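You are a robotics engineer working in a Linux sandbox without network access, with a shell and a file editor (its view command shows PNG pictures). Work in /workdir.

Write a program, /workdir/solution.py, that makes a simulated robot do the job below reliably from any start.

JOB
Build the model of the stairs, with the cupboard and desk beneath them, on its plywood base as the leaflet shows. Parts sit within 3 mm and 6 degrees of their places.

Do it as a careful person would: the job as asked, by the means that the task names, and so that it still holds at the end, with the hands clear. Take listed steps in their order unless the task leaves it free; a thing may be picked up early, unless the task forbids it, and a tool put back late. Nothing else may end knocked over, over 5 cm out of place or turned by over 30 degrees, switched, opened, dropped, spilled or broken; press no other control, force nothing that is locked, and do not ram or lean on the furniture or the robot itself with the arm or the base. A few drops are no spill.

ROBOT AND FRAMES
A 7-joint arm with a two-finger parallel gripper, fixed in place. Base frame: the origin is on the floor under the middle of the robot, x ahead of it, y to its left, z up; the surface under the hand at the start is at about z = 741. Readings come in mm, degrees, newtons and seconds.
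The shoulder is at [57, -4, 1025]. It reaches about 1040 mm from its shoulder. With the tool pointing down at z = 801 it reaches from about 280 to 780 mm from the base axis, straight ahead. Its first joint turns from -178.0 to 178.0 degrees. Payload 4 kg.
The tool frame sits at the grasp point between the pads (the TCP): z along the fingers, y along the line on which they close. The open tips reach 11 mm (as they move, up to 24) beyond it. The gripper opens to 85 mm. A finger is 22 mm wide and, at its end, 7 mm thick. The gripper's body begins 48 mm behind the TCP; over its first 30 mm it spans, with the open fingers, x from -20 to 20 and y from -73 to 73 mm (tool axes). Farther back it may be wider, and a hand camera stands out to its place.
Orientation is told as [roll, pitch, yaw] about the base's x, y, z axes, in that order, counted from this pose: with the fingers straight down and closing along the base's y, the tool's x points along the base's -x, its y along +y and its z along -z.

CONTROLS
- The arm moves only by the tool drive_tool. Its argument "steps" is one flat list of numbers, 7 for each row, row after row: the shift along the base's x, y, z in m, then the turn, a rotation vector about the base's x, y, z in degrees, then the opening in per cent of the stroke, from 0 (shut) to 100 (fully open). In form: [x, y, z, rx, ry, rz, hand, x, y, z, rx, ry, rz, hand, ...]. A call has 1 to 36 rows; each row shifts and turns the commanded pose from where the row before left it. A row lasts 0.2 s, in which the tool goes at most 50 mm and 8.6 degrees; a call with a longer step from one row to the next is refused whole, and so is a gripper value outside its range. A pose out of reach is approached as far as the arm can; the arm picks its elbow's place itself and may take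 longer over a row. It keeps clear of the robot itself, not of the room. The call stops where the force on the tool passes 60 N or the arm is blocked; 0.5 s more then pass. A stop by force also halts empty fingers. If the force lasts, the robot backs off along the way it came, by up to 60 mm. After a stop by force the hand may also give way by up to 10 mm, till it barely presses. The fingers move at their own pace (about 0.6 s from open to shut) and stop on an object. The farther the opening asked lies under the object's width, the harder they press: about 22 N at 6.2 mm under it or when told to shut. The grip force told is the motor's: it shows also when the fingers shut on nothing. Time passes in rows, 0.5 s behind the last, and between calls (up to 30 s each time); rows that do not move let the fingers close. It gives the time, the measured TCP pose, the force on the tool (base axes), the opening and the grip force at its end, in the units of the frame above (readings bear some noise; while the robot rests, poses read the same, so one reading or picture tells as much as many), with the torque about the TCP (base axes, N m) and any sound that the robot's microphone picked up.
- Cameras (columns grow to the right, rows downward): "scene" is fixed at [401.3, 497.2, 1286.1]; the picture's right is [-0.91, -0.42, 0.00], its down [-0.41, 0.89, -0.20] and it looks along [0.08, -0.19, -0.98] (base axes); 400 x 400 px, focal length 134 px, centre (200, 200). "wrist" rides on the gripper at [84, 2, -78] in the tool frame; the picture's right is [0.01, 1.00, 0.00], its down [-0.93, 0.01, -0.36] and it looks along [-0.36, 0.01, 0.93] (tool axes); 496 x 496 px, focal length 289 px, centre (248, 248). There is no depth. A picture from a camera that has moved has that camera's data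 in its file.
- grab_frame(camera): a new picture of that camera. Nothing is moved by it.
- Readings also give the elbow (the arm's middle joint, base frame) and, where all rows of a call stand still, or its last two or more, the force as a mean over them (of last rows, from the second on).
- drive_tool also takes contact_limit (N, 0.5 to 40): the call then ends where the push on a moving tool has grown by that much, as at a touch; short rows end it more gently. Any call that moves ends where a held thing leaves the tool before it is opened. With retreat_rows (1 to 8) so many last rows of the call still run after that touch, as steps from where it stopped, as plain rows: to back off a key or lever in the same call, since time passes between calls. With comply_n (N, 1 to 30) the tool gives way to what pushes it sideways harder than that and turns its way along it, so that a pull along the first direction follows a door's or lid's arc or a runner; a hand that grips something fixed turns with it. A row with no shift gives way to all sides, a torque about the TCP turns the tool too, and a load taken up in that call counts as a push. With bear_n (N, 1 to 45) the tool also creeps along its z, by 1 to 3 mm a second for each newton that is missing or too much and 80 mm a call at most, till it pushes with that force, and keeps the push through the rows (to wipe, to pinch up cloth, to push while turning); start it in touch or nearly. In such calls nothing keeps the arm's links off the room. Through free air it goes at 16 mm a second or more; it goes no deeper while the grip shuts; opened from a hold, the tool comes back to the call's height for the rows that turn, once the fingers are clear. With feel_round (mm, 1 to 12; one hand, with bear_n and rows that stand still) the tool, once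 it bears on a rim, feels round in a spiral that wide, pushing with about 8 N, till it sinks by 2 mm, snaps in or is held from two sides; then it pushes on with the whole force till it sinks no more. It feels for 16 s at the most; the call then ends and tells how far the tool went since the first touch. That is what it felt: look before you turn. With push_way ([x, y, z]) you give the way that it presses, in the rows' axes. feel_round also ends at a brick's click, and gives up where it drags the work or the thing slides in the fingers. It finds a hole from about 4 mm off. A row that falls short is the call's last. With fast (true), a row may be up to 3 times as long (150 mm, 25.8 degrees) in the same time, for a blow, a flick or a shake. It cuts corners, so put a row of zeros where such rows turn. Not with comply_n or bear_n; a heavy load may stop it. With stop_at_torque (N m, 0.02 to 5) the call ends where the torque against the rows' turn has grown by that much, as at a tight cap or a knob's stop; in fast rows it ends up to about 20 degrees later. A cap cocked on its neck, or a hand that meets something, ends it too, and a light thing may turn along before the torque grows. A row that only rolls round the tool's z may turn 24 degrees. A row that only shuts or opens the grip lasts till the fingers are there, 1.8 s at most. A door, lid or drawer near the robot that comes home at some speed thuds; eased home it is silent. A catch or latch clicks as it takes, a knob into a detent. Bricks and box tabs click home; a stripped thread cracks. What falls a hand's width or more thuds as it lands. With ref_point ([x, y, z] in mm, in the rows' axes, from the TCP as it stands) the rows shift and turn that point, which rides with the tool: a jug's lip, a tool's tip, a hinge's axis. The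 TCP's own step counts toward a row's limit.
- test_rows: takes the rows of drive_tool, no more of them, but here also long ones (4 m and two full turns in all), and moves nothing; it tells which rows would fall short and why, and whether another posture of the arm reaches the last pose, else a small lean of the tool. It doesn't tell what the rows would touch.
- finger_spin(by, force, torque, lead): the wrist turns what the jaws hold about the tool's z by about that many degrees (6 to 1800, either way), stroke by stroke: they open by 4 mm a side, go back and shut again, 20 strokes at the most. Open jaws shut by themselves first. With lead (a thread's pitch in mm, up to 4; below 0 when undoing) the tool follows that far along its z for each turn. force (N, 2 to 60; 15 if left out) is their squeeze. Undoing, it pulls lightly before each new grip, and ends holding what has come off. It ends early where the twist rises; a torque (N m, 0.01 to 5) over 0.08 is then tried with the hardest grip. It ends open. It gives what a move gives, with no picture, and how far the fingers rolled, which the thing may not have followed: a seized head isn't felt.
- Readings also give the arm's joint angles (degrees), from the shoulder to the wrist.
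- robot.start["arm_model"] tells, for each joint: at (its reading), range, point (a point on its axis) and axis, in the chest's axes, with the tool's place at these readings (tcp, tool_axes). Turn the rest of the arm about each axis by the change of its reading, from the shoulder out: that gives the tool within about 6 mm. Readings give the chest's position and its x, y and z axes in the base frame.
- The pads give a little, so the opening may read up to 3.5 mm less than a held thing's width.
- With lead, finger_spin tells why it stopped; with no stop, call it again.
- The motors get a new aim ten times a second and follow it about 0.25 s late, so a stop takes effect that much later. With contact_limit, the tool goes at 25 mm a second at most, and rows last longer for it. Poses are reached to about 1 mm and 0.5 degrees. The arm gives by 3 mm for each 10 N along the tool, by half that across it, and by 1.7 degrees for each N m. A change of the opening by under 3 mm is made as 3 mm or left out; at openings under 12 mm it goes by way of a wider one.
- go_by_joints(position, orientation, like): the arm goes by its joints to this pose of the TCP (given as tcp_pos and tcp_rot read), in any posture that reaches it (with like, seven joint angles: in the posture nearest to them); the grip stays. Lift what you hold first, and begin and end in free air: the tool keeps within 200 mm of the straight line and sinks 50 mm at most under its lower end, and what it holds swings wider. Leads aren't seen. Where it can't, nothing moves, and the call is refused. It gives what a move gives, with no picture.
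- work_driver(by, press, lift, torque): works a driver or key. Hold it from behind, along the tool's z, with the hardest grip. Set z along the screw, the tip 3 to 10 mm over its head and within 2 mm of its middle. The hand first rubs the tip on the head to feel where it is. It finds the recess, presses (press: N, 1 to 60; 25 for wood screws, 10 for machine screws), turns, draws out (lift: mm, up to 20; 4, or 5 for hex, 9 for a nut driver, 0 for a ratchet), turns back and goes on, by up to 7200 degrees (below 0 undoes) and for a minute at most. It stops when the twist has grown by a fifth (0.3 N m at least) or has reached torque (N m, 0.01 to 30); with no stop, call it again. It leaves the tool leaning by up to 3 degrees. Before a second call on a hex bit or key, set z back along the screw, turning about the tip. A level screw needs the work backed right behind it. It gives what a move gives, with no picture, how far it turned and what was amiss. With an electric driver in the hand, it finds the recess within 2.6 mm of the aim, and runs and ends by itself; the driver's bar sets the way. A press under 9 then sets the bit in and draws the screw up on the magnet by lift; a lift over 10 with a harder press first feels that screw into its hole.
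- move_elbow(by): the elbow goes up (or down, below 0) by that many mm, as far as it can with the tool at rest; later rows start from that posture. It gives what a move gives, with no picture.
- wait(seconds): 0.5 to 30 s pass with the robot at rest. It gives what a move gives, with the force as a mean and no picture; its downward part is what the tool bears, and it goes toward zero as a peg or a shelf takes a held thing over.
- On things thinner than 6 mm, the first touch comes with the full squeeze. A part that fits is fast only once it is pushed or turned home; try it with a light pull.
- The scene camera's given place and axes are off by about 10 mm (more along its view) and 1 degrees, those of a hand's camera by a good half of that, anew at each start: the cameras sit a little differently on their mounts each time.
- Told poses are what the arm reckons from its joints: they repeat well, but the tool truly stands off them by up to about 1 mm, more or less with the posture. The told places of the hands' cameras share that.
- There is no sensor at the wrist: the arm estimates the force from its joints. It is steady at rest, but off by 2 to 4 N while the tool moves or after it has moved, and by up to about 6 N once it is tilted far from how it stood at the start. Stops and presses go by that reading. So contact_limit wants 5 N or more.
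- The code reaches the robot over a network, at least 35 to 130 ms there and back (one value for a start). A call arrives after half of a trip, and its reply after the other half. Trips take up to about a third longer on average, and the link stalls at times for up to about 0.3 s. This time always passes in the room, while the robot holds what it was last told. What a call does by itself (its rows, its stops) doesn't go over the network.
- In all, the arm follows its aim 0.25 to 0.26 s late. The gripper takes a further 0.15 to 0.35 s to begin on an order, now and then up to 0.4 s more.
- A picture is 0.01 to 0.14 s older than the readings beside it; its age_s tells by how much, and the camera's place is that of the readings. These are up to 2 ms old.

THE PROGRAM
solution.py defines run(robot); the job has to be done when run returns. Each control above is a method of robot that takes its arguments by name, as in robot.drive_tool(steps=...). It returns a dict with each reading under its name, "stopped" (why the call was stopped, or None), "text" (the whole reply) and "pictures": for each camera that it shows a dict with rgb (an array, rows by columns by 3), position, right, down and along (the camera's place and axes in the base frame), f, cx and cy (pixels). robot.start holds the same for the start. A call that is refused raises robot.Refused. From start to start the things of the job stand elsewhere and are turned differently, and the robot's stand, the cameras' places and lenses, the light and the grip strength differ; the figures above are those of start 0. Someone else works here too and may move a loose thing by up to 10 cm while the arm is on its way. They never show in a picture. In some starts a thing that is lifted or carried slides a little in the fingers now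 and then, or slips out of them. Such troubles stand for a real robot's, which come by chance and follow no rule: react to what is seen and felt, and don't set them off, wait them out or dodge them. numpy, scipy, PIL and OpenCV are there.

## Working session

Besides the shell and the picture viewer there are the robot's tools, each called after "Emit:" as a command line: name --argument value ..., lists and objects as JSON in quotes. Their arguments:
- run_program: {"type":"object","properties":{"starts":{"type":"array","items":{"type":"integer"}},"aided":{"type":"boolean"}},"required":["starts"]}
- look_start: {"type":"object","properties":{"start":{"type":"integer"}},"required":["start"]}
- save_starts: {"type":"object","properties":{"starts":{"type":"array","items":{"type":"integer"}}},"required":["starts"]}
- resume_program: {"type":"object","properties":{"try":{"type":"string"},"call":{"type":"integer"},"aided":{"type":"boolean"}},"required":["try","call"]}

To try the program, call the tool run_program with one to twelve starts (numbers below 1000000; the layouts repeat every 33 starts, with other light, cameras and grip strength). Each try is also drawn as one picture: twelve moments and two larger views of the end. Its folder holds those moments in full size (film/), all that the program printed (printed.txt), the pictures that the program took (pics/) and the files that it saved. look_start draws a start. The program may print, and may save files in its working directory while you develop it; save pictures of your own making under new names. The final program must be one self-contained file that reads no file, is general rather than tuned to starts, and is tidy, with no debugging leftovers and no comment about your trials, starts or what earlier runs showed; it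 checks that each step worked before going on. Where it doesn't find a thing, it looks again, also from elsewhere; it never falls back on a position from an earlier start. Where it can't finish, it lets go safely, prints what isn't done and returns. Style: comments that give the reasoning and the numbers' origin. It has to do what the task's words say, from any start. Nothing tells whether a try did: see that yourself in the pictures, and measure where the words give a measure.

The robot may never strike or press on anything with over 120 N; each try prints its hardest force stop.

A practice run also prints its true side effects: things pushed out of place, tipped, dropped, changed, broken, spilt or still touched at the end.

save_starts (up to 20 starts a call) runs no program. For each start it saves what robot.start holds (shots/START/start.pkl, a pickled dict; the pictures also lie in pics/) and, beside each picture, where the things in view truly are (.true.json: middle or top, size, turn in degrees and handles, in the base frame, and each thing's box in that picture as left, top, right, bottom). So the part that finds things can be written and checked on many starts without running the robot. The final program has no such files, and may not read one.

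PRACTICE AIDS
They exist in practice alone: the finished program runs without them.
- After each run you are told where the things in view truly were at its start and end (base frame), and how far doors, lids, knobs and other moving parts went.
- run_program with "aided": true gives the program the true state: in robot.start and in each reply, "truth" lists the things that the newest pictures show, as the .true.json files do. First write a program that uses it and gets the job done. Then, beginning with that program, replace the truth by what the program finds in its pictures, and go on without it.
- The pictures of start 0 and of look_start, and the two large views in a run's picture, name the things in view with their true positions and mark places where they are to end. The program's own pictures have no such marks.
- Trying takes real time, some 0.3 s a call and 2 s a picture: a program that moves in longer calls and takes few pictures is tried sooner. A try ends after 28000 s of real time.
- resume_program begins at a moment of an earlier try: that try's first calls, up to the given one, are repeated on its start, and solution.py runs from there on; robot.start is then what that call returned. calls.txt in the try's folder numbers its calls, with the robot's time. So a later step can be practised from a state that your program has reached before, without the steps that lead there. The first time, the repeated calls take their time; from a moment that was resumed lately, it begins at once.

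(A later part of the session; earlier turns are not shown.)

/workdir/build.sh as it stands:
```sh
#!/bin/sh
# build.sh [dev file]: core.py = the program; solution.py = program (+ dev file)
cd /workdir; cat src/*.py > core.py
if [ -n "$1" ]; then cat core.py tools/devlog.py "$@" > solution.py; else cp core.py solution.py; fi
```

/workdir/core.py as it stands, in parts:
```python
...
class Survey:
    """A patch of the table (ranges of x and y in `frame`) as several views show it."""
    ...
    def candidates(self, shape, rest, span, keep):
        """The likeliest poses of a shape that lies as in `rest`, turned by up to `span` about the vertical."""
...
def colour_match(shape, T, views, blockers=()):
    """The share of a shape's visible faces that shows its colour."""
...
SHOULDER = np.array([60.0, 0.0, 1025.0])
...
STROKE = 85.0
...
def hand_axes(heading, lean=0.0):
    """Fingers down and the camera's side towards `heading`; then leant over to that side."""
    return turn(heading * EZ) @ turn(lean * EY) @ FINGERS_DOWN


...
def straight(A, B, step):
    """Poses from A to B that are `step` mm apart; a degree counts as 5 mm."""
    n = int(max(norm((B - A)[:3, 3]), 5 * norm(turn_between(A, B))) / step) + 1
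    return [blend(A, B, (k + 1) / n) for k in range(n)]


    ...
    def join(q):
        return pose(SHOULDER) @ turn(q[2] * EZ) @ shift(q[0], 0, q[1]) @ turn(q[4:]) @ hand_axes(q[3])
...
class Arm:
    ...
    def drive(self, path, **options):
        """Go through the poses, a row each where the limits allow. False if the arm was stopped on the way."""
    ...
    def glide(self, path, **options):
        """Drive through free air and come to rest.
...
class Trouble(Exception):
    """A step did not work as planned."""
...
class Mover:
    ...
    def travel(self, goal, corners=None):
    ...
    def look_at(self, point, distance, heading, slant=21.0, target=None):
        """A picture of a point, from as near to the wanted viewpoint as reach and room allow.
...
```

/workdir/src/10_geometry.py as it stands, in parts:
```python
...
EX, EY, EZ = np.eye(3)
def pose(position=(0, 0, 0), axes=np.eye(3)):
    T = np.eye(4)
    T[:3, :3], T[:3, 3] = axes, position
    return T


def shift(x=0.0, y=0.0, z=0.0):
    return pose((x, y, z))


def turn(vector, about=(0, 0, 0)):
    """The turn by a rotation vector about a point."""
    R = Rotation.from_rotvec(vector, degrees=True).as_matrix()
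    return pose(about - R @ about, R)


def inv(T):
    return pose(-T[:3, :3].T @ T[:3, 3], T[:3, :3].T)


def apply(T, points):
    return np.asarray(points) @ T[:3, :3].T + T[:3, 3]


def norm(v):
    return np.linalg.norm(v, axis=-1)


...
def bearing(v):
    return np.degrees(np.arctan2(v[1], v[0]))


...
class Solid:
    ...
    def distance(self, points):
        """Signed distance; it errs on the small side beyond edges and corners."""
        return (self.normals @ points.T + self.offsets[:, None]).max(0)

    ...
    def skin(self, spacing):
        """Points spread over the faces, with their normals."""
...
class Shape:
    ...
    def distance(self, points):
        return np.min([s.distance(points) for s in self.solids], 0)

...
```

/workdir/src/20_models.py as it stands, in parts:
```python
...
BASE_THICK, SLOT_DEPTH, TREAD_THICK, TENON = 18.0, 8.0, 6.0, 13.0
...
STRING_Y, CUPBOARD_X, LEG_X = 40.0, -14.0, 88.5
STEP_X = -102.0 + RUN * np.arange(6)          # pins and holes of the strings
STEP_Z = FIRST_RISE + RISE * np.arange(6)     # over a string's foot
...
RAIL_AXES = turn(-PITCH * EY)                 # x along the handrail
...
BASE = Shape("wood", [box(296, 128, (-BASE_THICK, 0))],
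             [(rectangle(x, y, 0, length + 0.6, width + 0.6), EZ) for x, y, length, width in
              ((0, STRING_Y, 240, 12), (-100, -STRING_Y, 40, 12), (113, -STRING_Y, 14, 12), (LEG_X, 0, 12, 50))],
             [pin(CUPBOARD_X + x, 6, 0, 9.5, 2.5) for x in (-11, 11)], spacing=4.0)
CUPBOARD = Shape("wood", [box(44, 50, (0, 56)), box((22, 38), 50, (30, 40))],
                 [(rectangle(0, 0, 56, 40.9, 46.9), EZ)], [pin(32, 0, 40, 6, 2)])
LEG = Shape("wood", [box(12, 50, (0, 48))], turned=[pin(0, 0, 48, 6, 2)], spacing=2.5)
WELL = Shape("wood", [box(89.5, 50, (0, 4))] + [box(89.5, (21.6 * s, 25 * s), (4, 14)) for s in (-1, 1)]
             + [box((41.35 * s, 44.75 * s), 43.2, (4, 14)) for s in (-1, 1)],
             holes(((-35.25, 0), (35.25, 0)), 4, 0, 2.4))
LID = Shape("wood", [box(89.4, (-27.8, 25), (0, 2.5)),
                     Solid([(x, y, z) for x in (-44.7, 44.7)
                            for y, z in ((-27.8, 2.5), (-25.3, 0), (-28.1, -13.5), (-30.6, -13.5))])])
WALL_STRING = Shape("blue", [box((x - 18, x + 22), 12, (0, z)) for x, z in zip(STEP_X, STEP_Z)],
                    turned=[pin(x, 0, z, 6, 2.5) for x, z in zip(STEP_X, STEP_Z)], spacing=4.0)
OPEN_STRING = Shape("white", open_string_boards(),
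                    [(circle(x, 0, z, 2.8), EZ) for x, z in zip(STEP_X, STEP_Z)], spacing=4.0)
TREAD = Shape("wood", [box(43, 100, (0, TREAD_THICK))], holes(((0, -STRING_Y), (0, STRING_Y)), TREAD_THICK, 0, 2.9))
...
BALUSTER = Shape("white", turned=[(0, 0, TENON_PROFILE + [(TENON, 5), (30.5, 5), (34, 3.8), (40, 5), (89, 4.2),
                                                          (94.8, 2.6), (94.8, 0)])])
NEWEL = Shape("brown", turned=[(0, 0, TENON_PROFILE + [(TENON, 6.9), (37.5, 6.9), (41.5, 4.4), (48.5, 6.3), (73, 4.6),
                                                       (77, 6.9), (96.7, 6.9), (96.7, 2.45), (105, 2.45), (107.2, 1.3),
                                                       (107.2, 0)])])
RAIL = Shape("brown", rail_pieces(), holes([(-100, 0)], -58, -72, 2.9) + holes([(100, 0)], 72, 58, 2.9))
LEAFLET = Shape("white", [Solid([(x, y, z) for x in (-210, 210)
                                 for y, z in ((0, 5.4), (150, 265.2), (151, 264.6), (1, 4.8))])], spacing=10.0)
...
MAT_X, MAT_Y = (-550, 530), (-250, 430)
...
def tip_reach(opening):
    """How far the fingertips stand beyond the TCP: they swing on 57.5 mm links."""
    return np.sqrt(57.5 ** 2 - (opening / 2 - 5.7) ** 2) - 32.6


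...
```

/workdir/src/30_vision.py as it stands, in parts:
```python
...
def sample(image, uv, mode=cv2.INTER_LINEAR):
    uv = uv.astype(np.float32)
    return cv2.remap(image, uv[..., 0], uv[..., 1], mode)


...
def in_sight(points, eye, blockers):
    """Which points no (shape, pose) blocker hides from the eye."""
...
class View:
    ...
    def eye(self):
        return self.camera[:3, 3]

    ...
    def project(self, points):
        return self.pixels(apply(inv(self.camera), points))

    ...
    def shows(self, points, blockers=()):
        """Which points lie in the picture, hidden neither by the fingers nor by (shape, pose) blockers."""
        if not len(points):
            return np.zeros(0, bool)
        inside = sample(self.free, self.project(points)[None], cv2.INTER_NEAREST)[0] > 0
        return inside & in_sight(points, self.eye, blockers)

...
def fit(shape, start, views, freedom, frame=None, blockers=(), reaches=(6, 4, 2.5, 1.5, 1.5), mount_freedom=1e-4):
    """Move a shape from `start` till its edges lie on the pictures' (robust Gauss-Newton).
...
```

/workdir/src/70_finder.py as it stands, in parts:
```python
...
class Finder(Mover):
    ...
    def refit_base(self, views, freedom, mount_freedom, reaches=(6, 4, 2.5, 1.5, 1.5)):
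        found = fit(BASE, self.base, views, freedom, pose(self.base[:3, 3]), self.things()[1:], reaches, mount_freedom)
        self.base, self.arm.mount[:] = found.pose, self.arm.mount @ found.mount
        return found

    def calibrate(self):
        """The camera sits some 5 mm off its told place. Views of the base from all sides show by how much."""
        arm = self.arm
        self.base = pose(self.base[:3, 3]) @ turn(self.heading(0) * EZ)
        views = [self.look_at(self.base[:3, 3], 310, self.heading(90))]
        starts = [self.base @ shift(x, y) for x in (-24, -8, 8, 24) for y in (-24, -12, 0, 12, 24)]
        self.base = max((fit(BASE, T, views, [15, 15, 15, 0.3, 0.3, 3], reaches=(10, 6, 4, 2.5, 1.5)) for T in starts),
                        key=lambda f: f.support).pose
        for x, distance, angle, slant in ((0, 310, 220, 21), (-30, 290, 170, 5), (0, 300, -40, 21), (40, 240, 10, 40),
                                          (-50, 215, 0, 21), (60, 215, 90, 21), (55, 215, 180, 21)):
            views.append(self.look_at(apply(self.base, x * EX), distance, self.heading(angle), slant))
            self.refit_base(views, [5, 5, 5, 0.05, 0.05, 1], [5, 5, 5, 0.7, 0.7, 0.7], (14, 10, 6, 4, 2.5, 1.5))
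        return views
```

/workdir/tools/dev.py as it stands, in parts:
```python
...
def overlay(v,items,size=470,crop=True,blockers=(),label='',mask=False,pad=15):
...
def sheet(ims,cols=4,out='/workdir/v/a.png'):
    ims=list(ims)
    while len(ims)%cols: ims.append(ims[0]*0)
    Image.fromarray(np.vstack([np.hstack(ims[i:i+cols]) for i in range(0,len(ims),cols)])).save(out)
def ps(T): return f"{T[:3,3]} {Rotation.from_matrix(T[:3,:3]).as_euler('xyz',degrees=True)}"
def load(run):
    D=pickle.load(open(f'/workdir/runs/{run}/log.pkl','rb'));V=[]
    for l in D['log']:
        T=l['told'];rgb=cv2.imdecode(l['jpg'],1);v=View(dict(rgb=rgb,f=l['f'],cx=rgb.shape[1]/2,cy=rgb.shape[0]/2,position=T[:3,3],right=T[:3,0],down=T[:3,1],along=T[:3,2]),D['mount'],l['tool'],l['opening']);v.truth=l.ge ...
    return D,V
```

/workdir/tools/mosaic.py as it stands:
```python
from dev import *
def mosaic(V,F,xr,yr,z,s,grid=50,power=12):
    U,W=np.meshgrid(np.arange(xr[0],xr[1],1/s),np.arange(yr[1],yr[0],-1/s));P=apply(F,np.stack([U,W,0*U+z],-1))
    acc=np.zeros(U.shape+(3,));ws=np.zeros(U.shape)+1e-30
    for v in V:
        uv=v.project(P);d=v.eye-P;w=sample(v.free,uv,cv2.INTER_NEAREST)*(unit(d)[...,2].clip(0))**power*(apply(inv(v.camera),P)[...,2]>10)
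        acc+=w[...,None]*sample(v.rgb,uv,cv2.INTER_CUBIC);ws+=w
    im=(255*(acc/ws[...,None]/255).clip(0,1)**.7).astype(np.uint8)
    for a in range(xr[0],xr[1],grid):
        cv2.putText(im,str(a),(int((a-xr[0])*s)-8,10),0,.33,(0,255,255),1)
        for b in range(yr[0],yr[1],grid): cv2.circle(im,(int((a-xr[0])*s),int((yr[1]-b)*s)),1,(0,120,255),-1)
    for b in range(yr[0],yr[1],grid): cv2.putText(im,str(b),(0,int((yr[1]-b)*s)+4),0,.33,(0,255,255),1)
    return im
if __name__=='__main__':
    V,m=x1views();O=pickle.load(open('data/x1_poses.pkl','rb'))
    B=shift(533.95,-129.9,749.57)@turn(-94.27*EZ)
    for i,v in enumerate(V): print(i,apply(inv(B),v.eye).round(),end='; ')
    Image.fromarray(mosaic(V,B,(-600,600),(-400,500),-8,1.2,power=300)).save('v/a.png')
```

```bash
cd /workdir
cat > tools/t3.py <<'E'
from mosaic import *
D,V=load(sys.argv[1]);B=D['base']@shift(z=-0);top=B@shift(z=-18);SV=V[-10:]
t0=time.time()
S=Survey(SV,top,MAT_X,(-250,330))
K=[('leaflet',LEAFLET,[(np.eye(4),50)]),('wall',WALL_STRING,[(shift(z=2),360)]),('open',OPEN_STRING,[(shift(z=2),360)]),('cup',CUPBOARD,[(np.eye(4),360)]),('leg',LEG,[(np.eye(4),180)]),('well',WELL,[(np.eye(4),180)]),
 ('lid',LID,[(shift(z=5.9)@turn(-13.6*EX),360),(shift(z=15),360)]),('newel',NEWEL,[(shift(z=5),0)]),('bal',BALUSTER,[(shift(z=5),0)]),('tread',TREAD,[(shift(z=10),180),(np.eye(4),180)]),('rail',RAIL,[(shift(z=18)@turn(90*EX)@inv(RAIL_AXES),180),(shift(z=18)@turn(-90*EX)@inv(RAIL_AXES),180)])]
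found=[(BASE,B)]
for n,sh,rests in K:
    R=[];N=dict(tread=6,bal=4,newel=2).get(n,1)
    for rest,span in rests:
        for T in S.candidates(sh,rest,span,N+4):
            c=apply(T,sh.centre);vs=sorted(SV,key=lambda v:norm((v.eye-c)[:2])+1000*(1-v.shows(apply(T,sh.corners)).mean()))[:4][::-1]
            f=fit(sh,T,vs,[3,3,3,3,3,4],blockers=found,reaches=(4,3,2,1.5,1.5));R.append((f.support,colour_match(sh,f.pose,vs,found),f.count,f.pose))
    R.sort(key=lambda r:-r[0]*r[1])
    print(n,round(time.time()-t0),' '.join(f'{r[0]:.2f}*{r[1]:.2f}{(inv(top)@r[3])[:3,3].round().astype(int)}' for r in R[:2*N+4]))
    k=0
    for r in R:
        if k<N and all(norm((r[3]-T)[:3,3])>15 for s,T in found): found.append((sh,r[3]));k+=1
sheet([overlay(v,found,crop=False,blockers=found,size=496) for v in (SV[1],SV[2],SV[4],SV[6],SV[8],SV[9])],3)
E
python3 tools/t3.py 006_start15; python3 tools/t3.py 006_start0
```

```text
leaflet 1 0.25*0.15[53 39  1] 0.30*0.12[75 24  4] 0.20*0.12[18 30  6] 0.20*0.08[94 24  1] 0.05*0.16[78 59  1]
wall 3 0.66*0.98[-215  -20    2] 0.52*0.65[120 198   4] 0.33*0.58[ 36 -59   2] 0.21*0.65[27 72  3] 0.61*0.14[-269  -20    3]
open 5 0.71*0.86[-269  -20    3] 0.35*0.86[ 71 191   0] 0.37*0.68[ 93 195   2] 0.29*0.86[ 28 192   1] 0.30*0.75[-269   -4    2]
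cup 6 0.60*0.56[-354  -10   -1] 0.25*0.88[-473  118    4] 0.20*1.00[48 -7  2] 0.20*1.00[90 -4  7] 0.24*0.80[-449  147    4]
leg 6 0.57*0.97[-177 -158   -1] 0.35*0.99[25 43  0] 0.34*0.99[-51  43  -1] 0.34*0.99[-37  43  -1] 0.33*0.99[42 44  0]
well 7 0.76*0.99[-324  181    0] 0.38*0.99[-463  137   -3] 0.32*0.92[376  62   2] 0.30*0.94[213 -85   2] 0.27*0.90[ 373 -109   -1]
lid 10 0.82*1.00[-464  138    9] 0.69*0.99[-324  180   13] 0.59*0.99[-458  132   10] 0.52*0.97[120 -20  15] 0.49*1.00[50  6 15] 0.50*0.96[-325  179    6]
newel 11 0.50*0.87[ 368 -181    4] 0.48*0.89[ 328 -181    4] 0.27*0.79[141 216   5] 0.18*0.86[150 212   5] 0.15*0.84[168 208   4] 0.12*0.41[ -56 -151    5]
bal 12 0.57*0.79[ 200 -181    5] 0.57*0.77[ 246 -181    5] 0.57*0.76[ 408 -180    5] 0.48*0.70[ 288 -181    5] 0.43*0.58[-275 -135    5] 0.24*0.97[ 88 247   5] 0.18*0.99[211 256  10] 0.15*0.92[ 53 300   5]
tread 13 0.77*1.00[ 381 -108    9] 0.77*1.00[ 381 -108    9] 0.74*1.00[227   4  10] 0.74*1.00[227   4  10] 0.71*1.00[219 -86   9] 0.71*1.00[219 -86   9] 0.71*1.00[381 -34   9] 0.71*1.00[381 -34   9] 0.69*1.00[384  62  10] 0.69*1.00[384  62  10] 0.55*0.94[132 113   9] 0.49*0.89[-329  183    6] 0.44*0.99[126 -14  12] 0.48*0.89[-328  183   12] 0.39*0.93[198 224  12] 0.37*0.91[199 224   7]
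rail 15 0.59*0.95[   2 -161   17] 0.54*0.92[   2 -162   16] 0.46*0.85[ -19 -163   15] 0.46*0.86[  21 -161   16] 0.44*0.84[ -22 -163   16] 0.43*0.82[ -32 -163   16]
leaflet 1 0.17*0.27[67 43  0] 0.16*0.28[95 29  1] 0.13*0.31[-128   16    1] 0.10*0.37[-107   14    1] 0.09*0.24[54 26  0]
wall 3 0.62*0.69[-197  -28    1] 0.30*0.29[99 55  6] 0.18*0.47[-34  76   3] 0.17*0.47[-42  75   5] 0.28*0.29[26 58  4]
open 5 0.78*0.88[-283  -36   -1] 0.36*0.80[ 68 198   3] 0.32*0.74[-282  -50   -1] 0.20*0.75[118 195   0] 0.20*0.65[101 196   3]
cup 6 0.74*0.65[-272  198    0] 0.36*0.57[-268  187    1] 0.25*0.72[ 376 -109    1] 0.22*0.77[-408 -177   -1] 0.20*0.81[-414 -210    1]
leg 6 0.59*0.98[-197 -209   -1] 0.33*0.95[23 41  0] 0.32*0.96[49 41  0] 0.32*0.96[35 42  0] 0.44*0.69[-260  172   -7]
well 7 0.75*0.98[-414  -62   -1] 0.36*0.93[216 -98   1] 0.42*0.75[218  70   0] 0.34*0.93[228 -22   1] 0.34*0.90[ 388 -109    0]
lid 9 0.74*0.94[-413  -62   12] 0.71*0.93[-407 -204   15] 0.57*0.95[-413  -62    6] 0.56*0.82[167 194   4] 0.52*0.83[120 -20  15] 0.44*0.93[-407 -206    9]
newel 11 0.56*0.88[ 408 -182    7] 0.54*0.87[ 200 -182    6] 0.28*0.46[127 177   4] 0.16*0.33[-437 -199    6] 0.18*0.00[-283   91    4] 0.00*0.00[  0 154   5]
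bal 11 0.63*0.85[ 368 -181    6] 0.54*0.88[ 328 -181    6] 0.53*0.89[ 288 -181    6] 0.51*0.92[ 246 -181    6] 0.37*0.55[-279 -144    5] 0.12*0.97[177 219   4] 0.14*0.73[219 278   4] 0.13*0.05[-281  -94    4]
tread 12 0.80*1.00[ 395 -109   10] 0.78*1.00[222 -99  10] 0.78*1.00[222 -99  10] 0.75*1.00[234 -24  10] 0.73*1.00[374 -29  10] 0.74*0.98[226  66   9] 0.72*0.99[358 182   0] 0.71*1.00[233 -24  10] 0.67*1.00[374 -30  10] 0.61*0.99[ 395 -110    8] 0.59*0.99[359 182   4] 0.62*0.89[222  64   2] 0.45*0.98[157 191  -1] 0.44*0.88[-414  -56    9] 0.36*0.85[-416  -56   -1] 0.35*0.67[193 184   9]
rail 14 0.66*0.96[ -30 -172   15] 0.58*0.95[ -30 -172   15] 0.55*0.86[ -11 -178   15] 0.51*0.84[  -1 -181   14] 0.60*0.59[115 164  17] 0.44*0.72[  34 -191   14]
```

View /workdir/v/a.png

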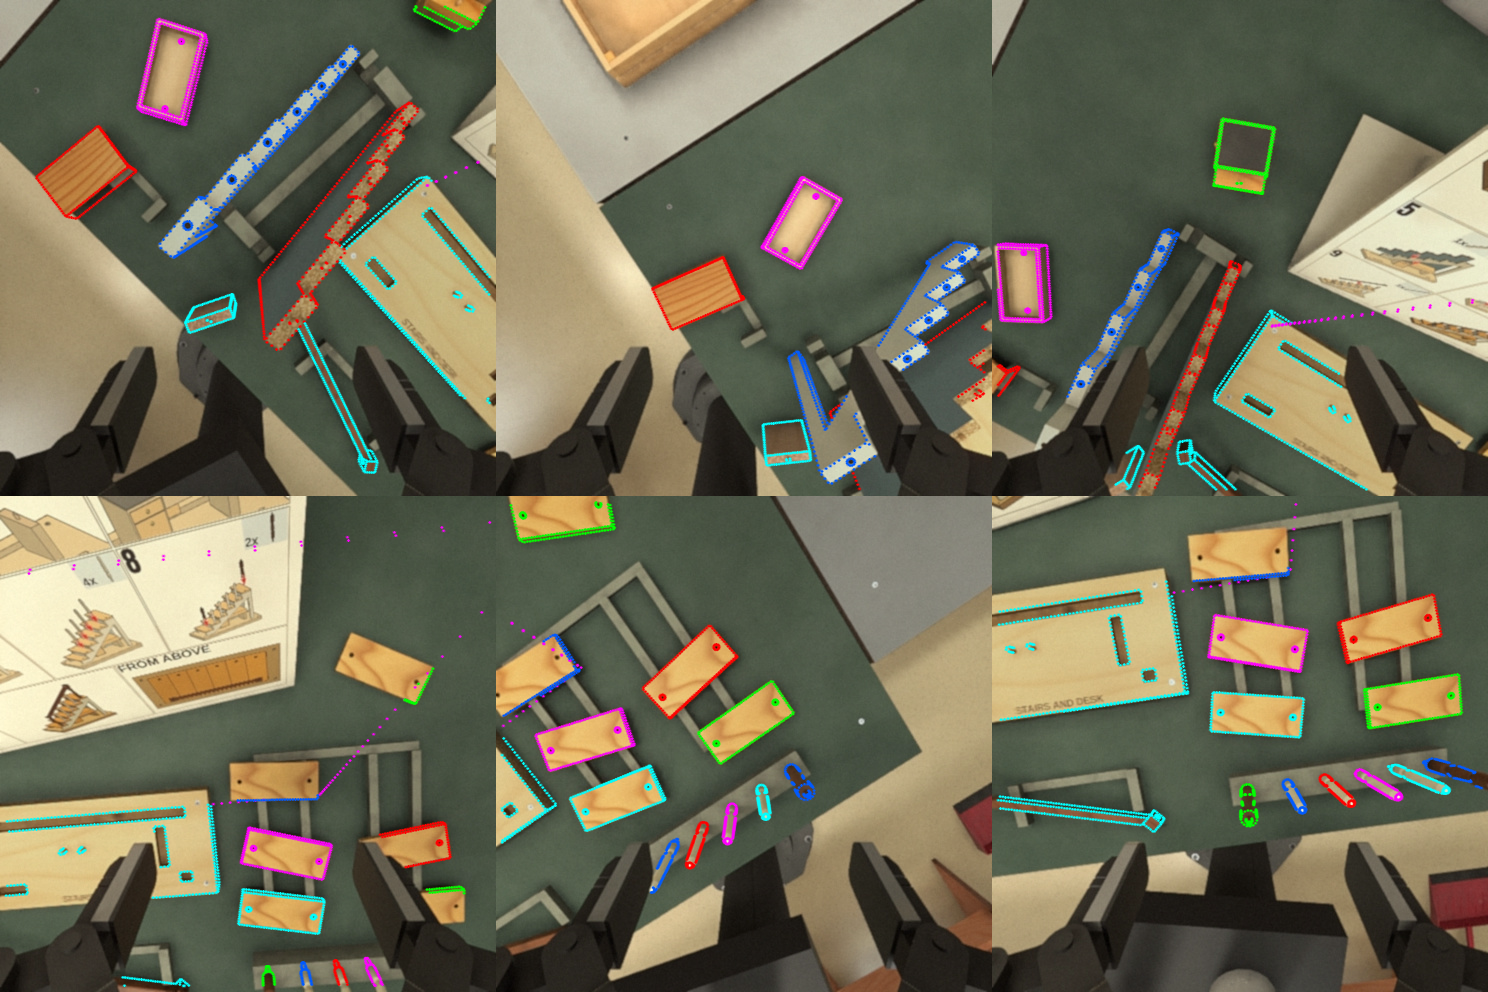

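```bash
cd /workdir && cat > /tmp/a.py <<'E'
import sys;sys.path.insert(0,'/workdir/tools')
from m4 import *
print({k:(np.round(v[0],1) if np.ndim(v[0])==1 else np.round(v[1],1)) for k,v in O.items()})
D,W=load('006_start15');B=D['base'];top=B@shift(z=-18)
C=shift(142,652,733)@turn(-148*EZ)@shift(-8)
r=fit(CUPBOARD,C,[W[i] for i in (9,10,11,12)],[3]*6);print(r.support)
ims=[overlay(W[i],[(CUPBOARD,r.pose)],size=380) for i in (9,10,11,12)]
k=[k for k in O if 'cup' in k][0];a,b=O[k];C=pose(a,b) if np.ndim(a)==1 else pose(b,a)
r=fit(CUPBOARD,C,V[82:88],[3]*6);print(r.support,ps(r.pose))
ims+=[overlay(V[i],[(CUPBOARD,r.pose)],size=380) for i in (76,84,86,87)]
T=shift(659.05,192.97,739.55)@turn(-3.72*EZ)@turn(-11.9*EX)
r=fit(LID,T,V[75:89],[3]*6);print(r.support,ps(r.pose),apply(r.pose,LID.corners)[:,2])
ims+=[overlay(V[i],[(LID,r.pose)],size=380) for i in (75,81,85,87)]
sheet(ims,4)
E
python3 /tmp/a.py
```

```text
{'base': array([12, 13, 14, 15, 16, 17, 18, 19, 20, 21, 22, 23, 24, 25, 26, 27, 28, 29, 30]), 'cup': array([82, 83, 84, 85, 87, 88, 81, 86]), 'leg': array([58, 61, 63, 64, 65, 66, 68, 67]), 'well': array([69, 70, 71, 72, 73, 74, 75]), 'lid': array([76, 77, 78, 79, 80, 85, 81]), 'wall': array([ 89,  90,  91,  92,  93,  94,  95,  96,  97,  98,  99, 100, 101, 102, 103, 104, 105, 106, 107, 108, 109, 110, 111]), 'open': array([ 89,  90,  91,  92,  93,  94,  95,  96,  97,  98,  99, 100, 101, 102, 103, 104, 105, 106, 107, 108, 109, 110, 111]), 'tread': array([31, 32, 33, 34, 35, 42]), 'bal': array([37, 39, 40, 41, 42, 43, 44, 45, 38]), 'newel': array([37, 38, 39, 40, 41, 42, 43, 44, 45, 49]), 'rail': array([46, 47, 48, 49, 50, 51, 52, 53, 54, 55, 56, 57, 58, 59, 60, 61, 62])}
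0.6196343587148052Traceback (most recent call last):
  File "/tmp/a.py", line 8, in <module>
    k=[k for k in O if 'cup' in k][0];a,b=O[k];C=pose(a,b) if np.ndim(a)==1 else pose(b,a)
                                                                                 ~~~~^^^^^
  File "/workdir/core.py", line 20, in pose
    T[:3, :3], T[:3, 3] = axes, position
    ~^^^^^^^^
ValueError: could not broadcast input array from shape (4,4) into shape (3,3)
```

View /workdir/v/a.png

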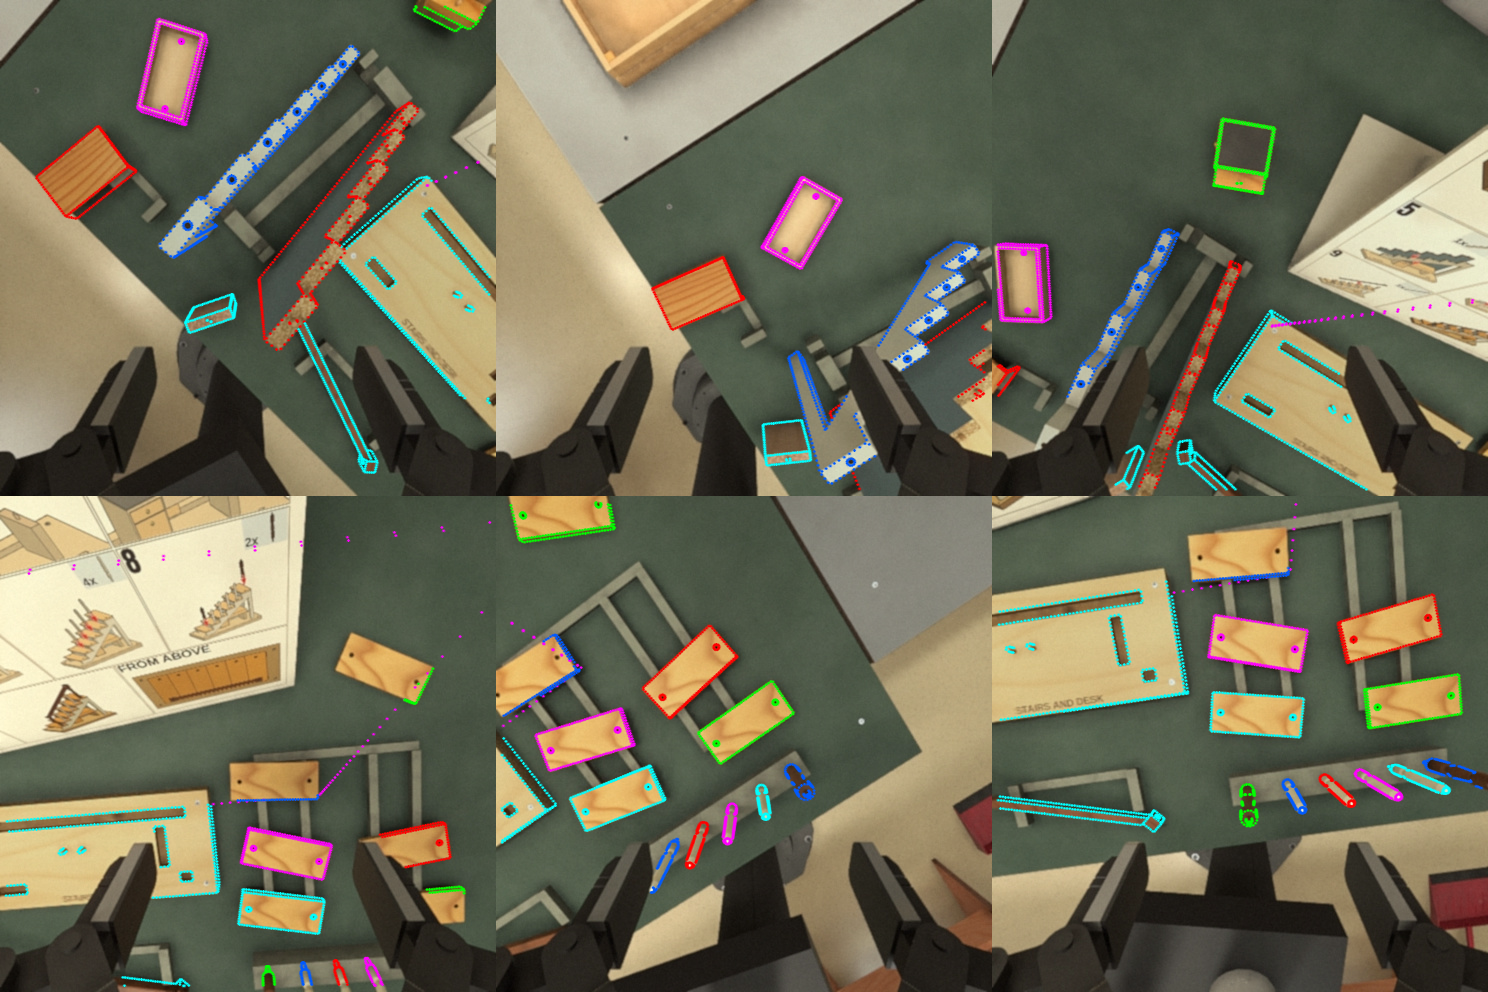

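```bash
cd /workdir && sed -i 's/C=pose(a,b) if np.ndim(a)==1 else pose(b,a)/C=a/; /^print({k/d' /tmp/a.py && python3 /tmp/a.py
```

```text
0.6196343587148052
0.8851772349618057 [789.39 184.16 731.24] [ -0.22   0.25 -20.67]
0.8431106612960159 [658.65 194.44 738.69] [-11.86  -0.12  -3.66] [746.75 733.45 735.9  746.95 733.64 736.09 731.16 731.67 731.35 731.86]
```

View /workdir/v/a.png

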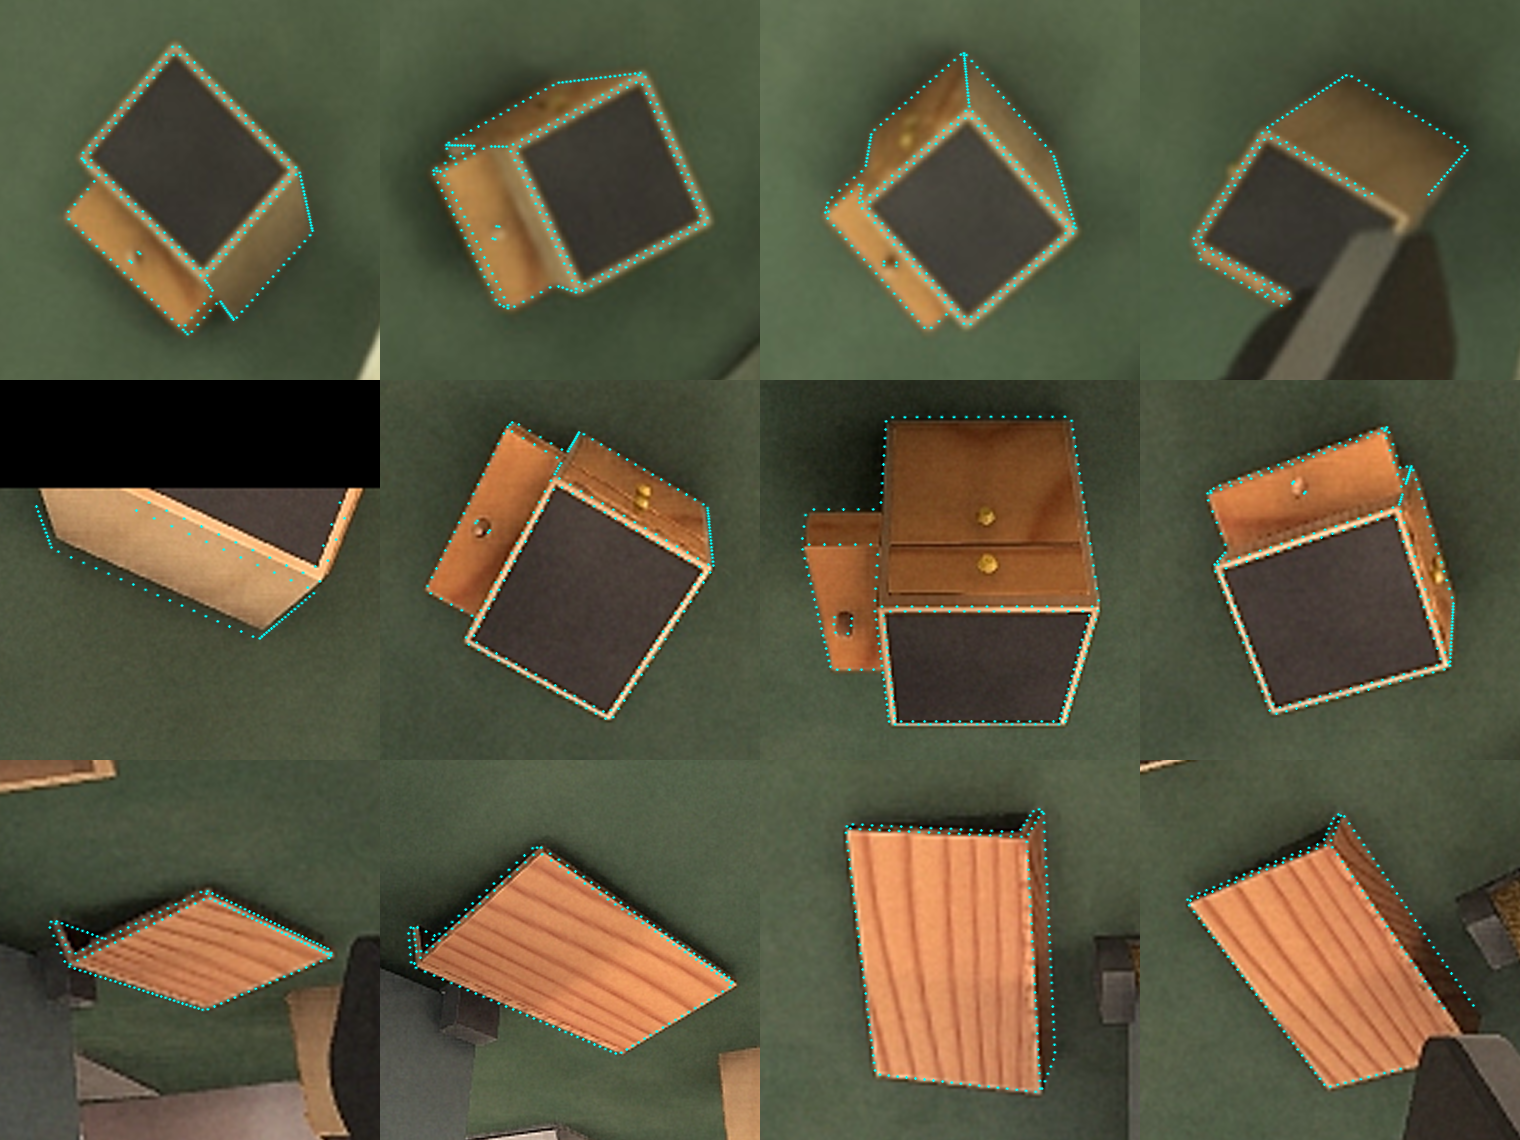

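```bash
cd /workdir && cat > src/25_plan.py <<'E'
# ----------------------------------------------------------------------------
# How each kind of part lies, is held and goes in.
# ----------------------------------------------------------------------------

Grip = collections.namedtuple("Grip", "cost pose width")    # pose: the tool's, in the part's frame


def grips(point, across, width, depths, cost=0.0, approach=-EZ, leans=(0, 15, -15, 30, -30, 45, -45)):
    """Ways to pinch a part at a point. The tips pass the point by one of the depths, the first being the best."""
    axes = pose(point, np.column_stack([np.cross(across, approach), across, approach]))
    return [Grip(cost + abs(lean) / 20 + 0.5 * k,
                 axes @ turn(lean * EY) @ turn(half * EZ) @ shift(z=depth - tip_reach(width)), width)
            for k, depth in enumerate(depths) for lean in leans for half in (0, 180)]


class Kind:
    """
    rests   how it usually lies on the bench top, up to a turn about the vertical
    twins   the turns that leave it the same
    entry   how far over its place it first meets its pins or slots
    camera  the sides (model bearings) from which the hand's camera sees it go in well
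    """

    def __init__(self, name, shape, rests, holds, entry, camera, twins=()):
        self.name, self.shape, self.rests, self.entry, self.camera = name, shape, rests, entry, camera
        self.grips, self.twins = sorted(holds, key=lambda grip: grip.cost), [np.eye(4), *twins]


HALF_TURN, ANY_TURN = [turn(180 * EZ)], [turn(a * EZ) for a in range(15, 360, 15)]
LID_TILT = turn(-13.6 * EX)              # on a flat top the lid lies on its lip and its back edge
RAIL_ON_SIDE = [shift(z=18) @ turn(roll * EX) @ inv(RAIL_AXES) for roll in (-90, 90)]

CUPBOARDS = Kind("cupboard", CUPBOARD, [shift()],
                 grips((0, 0, 45), EY, 50, [10]) + grips((0, 0, 52), EX, 44, [4.5], 3), 9.5, (0, 180))
LEGS = Kind("desk leg", LEG, [shift()],
            grips((0, 0, 37), EX, 12, [10]) + grips((0, 0, 37), EY, 50, [10], 2), SLOT_DEPTH, (90, 180), HALF_TURN)
WELLS = Kind("desk well", WELL, [shift()], grips((0, 0, 8), EY, 50, [6, 3, 0]), 6, (0, 180), HALF_TURN)
LIDS = Kind("desk lid", LID, [shift(z=6) @ LID_TILT, shift(z=15)],
            grips((-2.5, 0, -6.7), LID_TILT[1, :3], 57.5, [3, 1.5, 0.3], approach=-LID_TILT[2, :3], leans=[0]),
            13.5, (0, 180))
WALL_STRINGS = Kind("wall string", WALL_STRING, [shift(z=2)], grips((32, 0, 95), EY, 12, [12]), SLOT_DEPTH, (180,))
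OPEN_STRINGS = Kind("open string", OPEN_STRING, [shift(z=2)], grips((24, 0, 93), EY, 12, [12]), SLOT_DEPTH, (180,))
TREADS = Kind("tread", TREAD, [shift(z=10), shift()], grips((0, 0, 0), EX, 43, [2.5, -1], leans=[0]), 6, (90,), HALF_TURN)
BALUSTERS = Kind("baluster", BALUSTER, [shift(z=5)], grips((0, 0, 80), EY, 9, [12]), TENON, (90, 180), ANY_TURN)
NEWELS = Kind("newel post", NEWEL, [shift(z=5)], grips((0, 0, 87), EY, 14, [12]), TENON, (90, 180), ANY_TURN)
RAILS = Kind("handrail", RAIL, RAIL_ON_SIDE, grips((0, 0, 0), EY, 12, [7], approach=-RAIL_AXES[:3, 2]), 10.5, (0, 180))


class Part:
    """One part of the kit: its place in the model frame, the parts it rests on, and its pose once found."""

    def __init__(self, kind, place, *mates):
        self.kind, self.shape, self.place, self.mates = kind, kind.shape, shift(*place), mates
        self.pose, self.fitted = None, False


def leaflet_steps():
    """The parts in the leaflet's order."""
    step_z = STEP_Z - SLOT_DEPTH
    post_z = step_z + TREAD_THICK - TENON
    cupboard, leg = Part(CUPBOARDS, (CUPBOARD_X, 0, 0)), Part(LEGS, (LEG_X, 0, -SLOT_DEPTH))
    well = Part(WELLS, (LEG_X - 35.25, 0, 40), cupboard, leg)
    lid = Part(LIDS, (LEG_X - 35.25, 0, 54), well)
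    strings = [Part(WALL_STRINGS, (0, STRING_Y, -SLOT_DEPTH)), Part(OPEN_STRINGS, (0, -STRING_Y, -SLOT_DEPTH))]
    treads = [Part(TREADS, (x, 0, z), *strings) for x, z in zip(STEP_X, step_z)]
    balusters, newels = ([Part(kind, (STEP_X[k], -STRING_Y, post_z[k]), treads[k]) for k in steps]
                         for kind, steps in ((BALUSTERS, (1, 2, 3, 4)), (NEWELS, (0, 5))))
    rail = Part(RAILS, (STEP_X.mean(), -STRING_Y, post_z.mean() + 96.7 + 7), *newels)
    return [cupboard, leg, well, lid, *strings, *treads, *balusters, *newels, rail]


E
python3 - <<'E'
s=open('/workdir/src/70_finder.py').read()
s=s[:s.index("            self.refit_base(views, [5, 5, 5, 0.05")]+'''            self.refit_base(views, [5, 5, 5, 1e-4, 1e-4, 1], [5, 5, 5, 0.7, 0.7, 0.7], (14, 10, 6, 4, 2.5, 1.5))

        # Pictures tell the camera's height over the base, but only a touch tells the fingers'.
        arm.grip = 13.0
        above = self.base @ shift(45, -10, tip_reach(arm.grip) + 14) @ hand_axes(180)
        self.travel(above)
        if arm.drive(straight(above, shift(z=-24) @ above, 1.5), contact_limit=6):
            raise Trouble("the base is not where it seems to be")
        error = shift(z=apply(inv(self.base) @ arm.tool, tip_reach(arm.opening) * EZ)[2])
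        arm.glide([above])
        told = above @ arm.camera
        self.base, arm.mount[:] = error @ self.base, inv(told) @ error @ told @ arm.mount
        found = self.refit_base(views, [2, 2, 1e-4, 1e-4, 1e-4, 0.5], [2, 2, 2, 0.3, 0.3, 0.3])
        note("calibrated", found.support, error[2, 3], ps(self.base), ps(arm.mount))

    def overview(self):
        """Pictures of the whole mat from above."""
        self.arm.grip = STROKE
        spots = [(x, -130) for x in (0, -220, -420)] + [(x, 110) for x in (-420, -220, 0, 200, 380)]
        spots = apply(self.top, [(x, y, 0) for x, y in spots + [(380, -130), (200, -130)]])
        return [self.look_at(spot, 340, bearing(spot - SHOULDER), 8) for spot in spots]

    def find_leaflet(self, views):
        """The hand has to keep off the leaflet. Its lower corners are bright inside and dark outside."""
        rim = [(x, 0, 0, 1) for x in range(-195, 196, 39)] + [(210 * s, h, -s, 0) for s in (-1, 1) for h in (15, 35, 55)]
        x, h, dx, dh = np.transpose(rim)
        sheet = shift(z=5.4) @ turn(60 * EX)
        inside, outside = (apply(sheet, np.c_[x + step * dx, h + step * dh, 0 * x]) for step in (6, -6))
        places = np.array(list(itertools.product(range(-200, 200, 5), range(70, 300, 4), [0])))
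        scored = []
        for yaw in np.arange(-30, 30.1, 1.5):
            points = apply(self.top, apply(turn(yaw * EZ), np.array([inside, outside]))[:, None] + places[:, None])
            score = np.zeros(len(places))
            for view in views:
                uv = view.project(points)
                (a, a_free), (b, b_free) = ([sample(image, p) for image in (view.rgb[..., 1], view.free)] for p in uv)
                score += (np.log((a + 9.0) / (b + 9.0)).clip(-0.7, 0.7) * (a_free & b_free)).sum(1)
            scored.append((score.max(), self.top @ shift(*places[score.argmax()]) @ turn(yaw * EZ)))
        start = max(scored, key=lambda s: s[0])[1]
        found = fit(LEAFLET, start, views, [5, 5, 0.5, 0.3, 0.3, 2], pose(start[:3, 3]))
        note("leaflet", found.support, ps(inv(self.top) @ found.pose))
        self.leaflet = found.pose

    def search(self, views, missing, xs, ys):
        """Give poses to as many of the missing parts as the views show in a patch of the mat."""
        survey = Survey(views, self.top, xs, ys)
        # Parts with more features go first, so that a plainer shape is not laid on them.
        for kind in (OPEN_STRINGS, WALL_STRINGS, CUPBOARDS, WELLS, NEWELS, BALUSTERS, TREADS, LIDS, LEGS, RAILS):
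            wanted, shape, scored = [p for p in missing if p.kind is kind], kind.shape, []
            things = self.things()
            for rest in kind.rests if wanted else ():
                upright_post = not shape.flat_sided and abs(rest[2, 2]) > 0.9
                for T in survey.candidates(shape, rest, 0 if upright_post else 360, len(wanted) + 6):
                    if not overlaps(shape, T, things):
                        near = best_views(views, shape, T, things)
                        found = fit(shape, T, near, [3, 3, 3, 3, 3, 4], blockers=things, reaches=(4, 3, 2, 1.5, 1.5))
                        colour = min(1.0, colour_match(shape, found.pose, near, things) / 0.6)
                        scored.append((found.support * colour, found.pose))
            for score, T in sorted(scored, key=lambda s: -s[0]):
                if not overlaps(shape, T, self.things()):
                    note("found" if wanted else "   next", kind.name, score, ps(inv(self.top) @ T))
                    if not wanted or score < 0.35:
                        break
                    wanted.pop(0).pose = T


def overlaps(shape, T, things):
    """Whether a shape would reach into one of the things, or lie under it."""
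    points = apply(T, shape.skin[::2])
    inside = np.any([other.distance(apply(inv(U), points)) < -0.7 for other, U in things], 0)
    same = any(norm(apply(U, other.centre) - apply(T, shape.centre)) < 12 for other, U in things)
    return same or inside.mean() > 0.12 or in_sight(points, points[0] + 1e3 * EZ, things).mean() < 0.3


def best_views(views, shape, T, blockers):
    """The four views that show most of a shape, the best last."""
    points = apply(T, shape.skin[::4])
    return sorted(views, key=lambda view: view.shows(points, blockers).mean() / norm(view.eye - points.mean(0)))[-4:]


'''
open('/workdir/src/70_finder.py','w').write(s)
E
cat > src/05_dev.py <<'E'
NOTES = []
def note(*a):
    s = " ".join(f"{x:.2f}" if isinstance(x, (float, np.floating)) else str(x) for x in a)
    NOTES.append(s)
    if ECHO[0]: print(s)
ECHO = [False]
def ps(T): return "(" + " ".join(f"{x:.1f}" for x in T[:3,3]) + " | " + " ".join(f"{x:.1f}" for x in Rotation.from_matrix(T[:3,:3]).as_euler('xyz',degrees=True)) + ")"
E
sed -i '/^def ps/d' tools/devlog.py tools/dev.py
cat >> tools/dev.py <<'E'
ECHO[0]=True
E
cat > tools/t4.py <<'E'
from dev import *
for run in sys.argv[1:]:
    D,V=load(run);m=Finder.__new__(Finder);m.base=D['base'];m.parts=leaflet_steps();m.held=m.leaflet=None;SV=V[8:18];t0=time.time()
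    m.find_leaflet(SV);print(time.time()-t0)
    m.search(SV,m.parts,MAT_X,(-250,330));print(time.time()-t0)
    print([t for v in V for t in v.truth or [] if t['name']=='handrail'][:1])
E
./build.sh; python3 tools/t4.py 006_start0 006_start15
```

```text
leaflet 0.92 (49.1 143.9 -0.4 | 0.1 0.0 7.8)
1.9645018577575684
found open string 0.78 (-283.1 -35.8 -0.9 | 0.1 0.1 -83.8)
   next open string 0.24 (120.3 197.3 -0.1 | 0.8 -1.5 0.5)
found wall string 0.61 (-197.3 -27.9 1.0 | -0.0 0.8 -81.3)
   next wall string 0.32 (105.7 163.0 0.8 | 0.1 1.1 -173.8)
found cupboard 0.73 (-272.1 198.0 -0.0 | -0.1 0.2 -67.0)
   next cupboard 0.27 (-410.3 -198.4 -1.6 | -2.7 5.7 83.2)
found desk well 0.75 (-413.8 -62.1 -1.0 | 0.1 -0.0 120.3)
   next desk well 0.38 (400.1 -109.5 1.6 | -1.4 0.3 0.8)
found newel post 0.56 (407.8 -181.7 7.1 | -1.0 -0.4 -0.0)
found newel post 0.54 (199.9 -181.6 6.5 | -0.7 -0.1 0.0)
   next newel post 0.29 (153.9 174.5 6.8 | 0.1 0.4 -0.0)
found baluster 0.63 (367.7 -181.3 6.0 | -0.5 -0.4 -0.0)
found baluster 0.54 (327.7 -181.0 5.9 | -0.3 -0.3 -0.0)
found baluster 0.53 (287.7 -180.8 6.2 | -0.2 -0.3 0.0)
found baluster 0.51 (245.8 -180.6 6.0 | 0.0 -0.1 0.0)
   next baluster 0.09 (-427.9 -44.7 2.6 | -1.3 -0.3 0.0)
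found tread 0.80 (394.5 -109.3 10.0 | 0.0 -1.3 -89.1)
found tread 0.78 (222.1 -99.2 9.9 | 0.2 -0.9 -102.0)
found tread 0.75 (233.5 -24.0 10.0 | 0.3 0.9 72.9)
found tread 0.74 (358.5 182.2 0.3 | -0.1 2.3 -116.5)
found tread 0.73 (374.4 -29.4 10.0 | 0.0 0.9 97.6)
found tread 0.70 (226.0 66.2 9.5 | 0.4 0.4 -93.9)
   next tread 0.43 (-411.6 -209.9 10.9 | 0.8 5.0 173.7)
found desk lid 0.71 (-407.5 -204.4 14.9 | -3.7 -0.4 83.3)
found desk leg 0.59 (-197.5 -209.2 -1.2 | 0.2 0.2 156.4)
   next desk leg 0.25 (-398.6 -67.2 0.2 | 1.3 -1.3 30.7)
found handrail 0.73 (-30.2 -172.3 15.3 | -85.8 -1.5 130.1)
   next handrail 0.60 (-10.4 -178.2 14.4 | -85.6 -1.3 130.1)
19.33856463432312
[]
leaflet 0.92 (63.8 190.2 -0.4 | 0.2 0.0 1.5)
2.099323272705078
found open string 0.71 (-269.3 -19.9 2.6 | 0.1 0.2 -89.9)
   next open string 0.42 (114.5 197.9 2.0 | -3.4 0.5 -178.6)
found wall string 0.66 (-214.8 -20.0 2.5 | -0.2 0.2 -90.1)
   next wall string 0.37 (126.3 198.2 3.4 | -3.4 0.4 -178.6)
found cupboard 0.56 (-354.3 -9.9 -0.7 | -1.3 -0.3 -109.1)
   next cupboard 0.38 (232.8 217.5 1.1 | -0.5 -4.8 91.4)
found desk well 0.75 (-324.2 180.7 0.5 | -0.8 0.1 154.6)
   next desk well 0.42 (-463.2 137.2 -3.6 | -5.9 0.1 44.6)
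found newel post 0.50 (368.1 -180.7 3.8 | -0.3 -0.2 -0.2)
found newel post 0.48 (327.9 -181.1 4.4 | -0.8 -0.2 0.0)
   next newel post 0.25 (137.9 214.1 5.2 | -1.2 1.2 -0.0)
found baluster 0.57 (408.0 -180.5 4.5 | -0.3 -0.4 0.0)
found baluster 0.57 (245.9 -181.5 4.9 | -0.9 0.0 -0.0)
found baluster 0.57 (199.6 -180.7 4.7 | -0.4 0.3 -0.0)
found baluster 0.48 (288.1 -181.3 5.0 | -0.8 -0.1 -0.0)
found tread 0.77 (130.6 112.8 0.3 | -0.0 0.8 -97.0)
found tread 0.77 (380.6 -107.8 9.4 | -0.1 -1.3 -73.8)
found tread 0.72 (227.3 3.7 9.7 | -0.0 0.5 -91.0)
found tread 0.71 (219.5 -85.8 9.2 | -0.4 1.4 91.4)
found tread 0.71 (381.1 -33.6 9.5 | 0.2 -0.9 -87.8)
found tread 0.68 (384.3 61.7 9.7 | 0.3 0.0 -90.5)
   next tread 0.41 (-455.0 132.1 -3.3 | -0.3 1.4 -45.3)
found desk lid 0.82 (-464.5 138.5 8.6 | -10.6 -0.3 44.5)
found desk leg 0.57 (-177.0 -158.0 -0.7 | -0.1 0.5 1.3)
found handrail 0.59 (1.7 -161.2 16.6 | -82.2 4.9 149.4)
   next handrail 0.03 (120.6 200.3 15.8 | -91.1 0.0 151.7)
18.942102909088135
[{'name': 'handrail', 'centre': [328.0, 315.0, 751.0], 'size': [216.0, 16.0, 144.0], 'yaw': -70.0, 'tilt': 90, 'foot_top_z': [743.0, 759.0]}]
```

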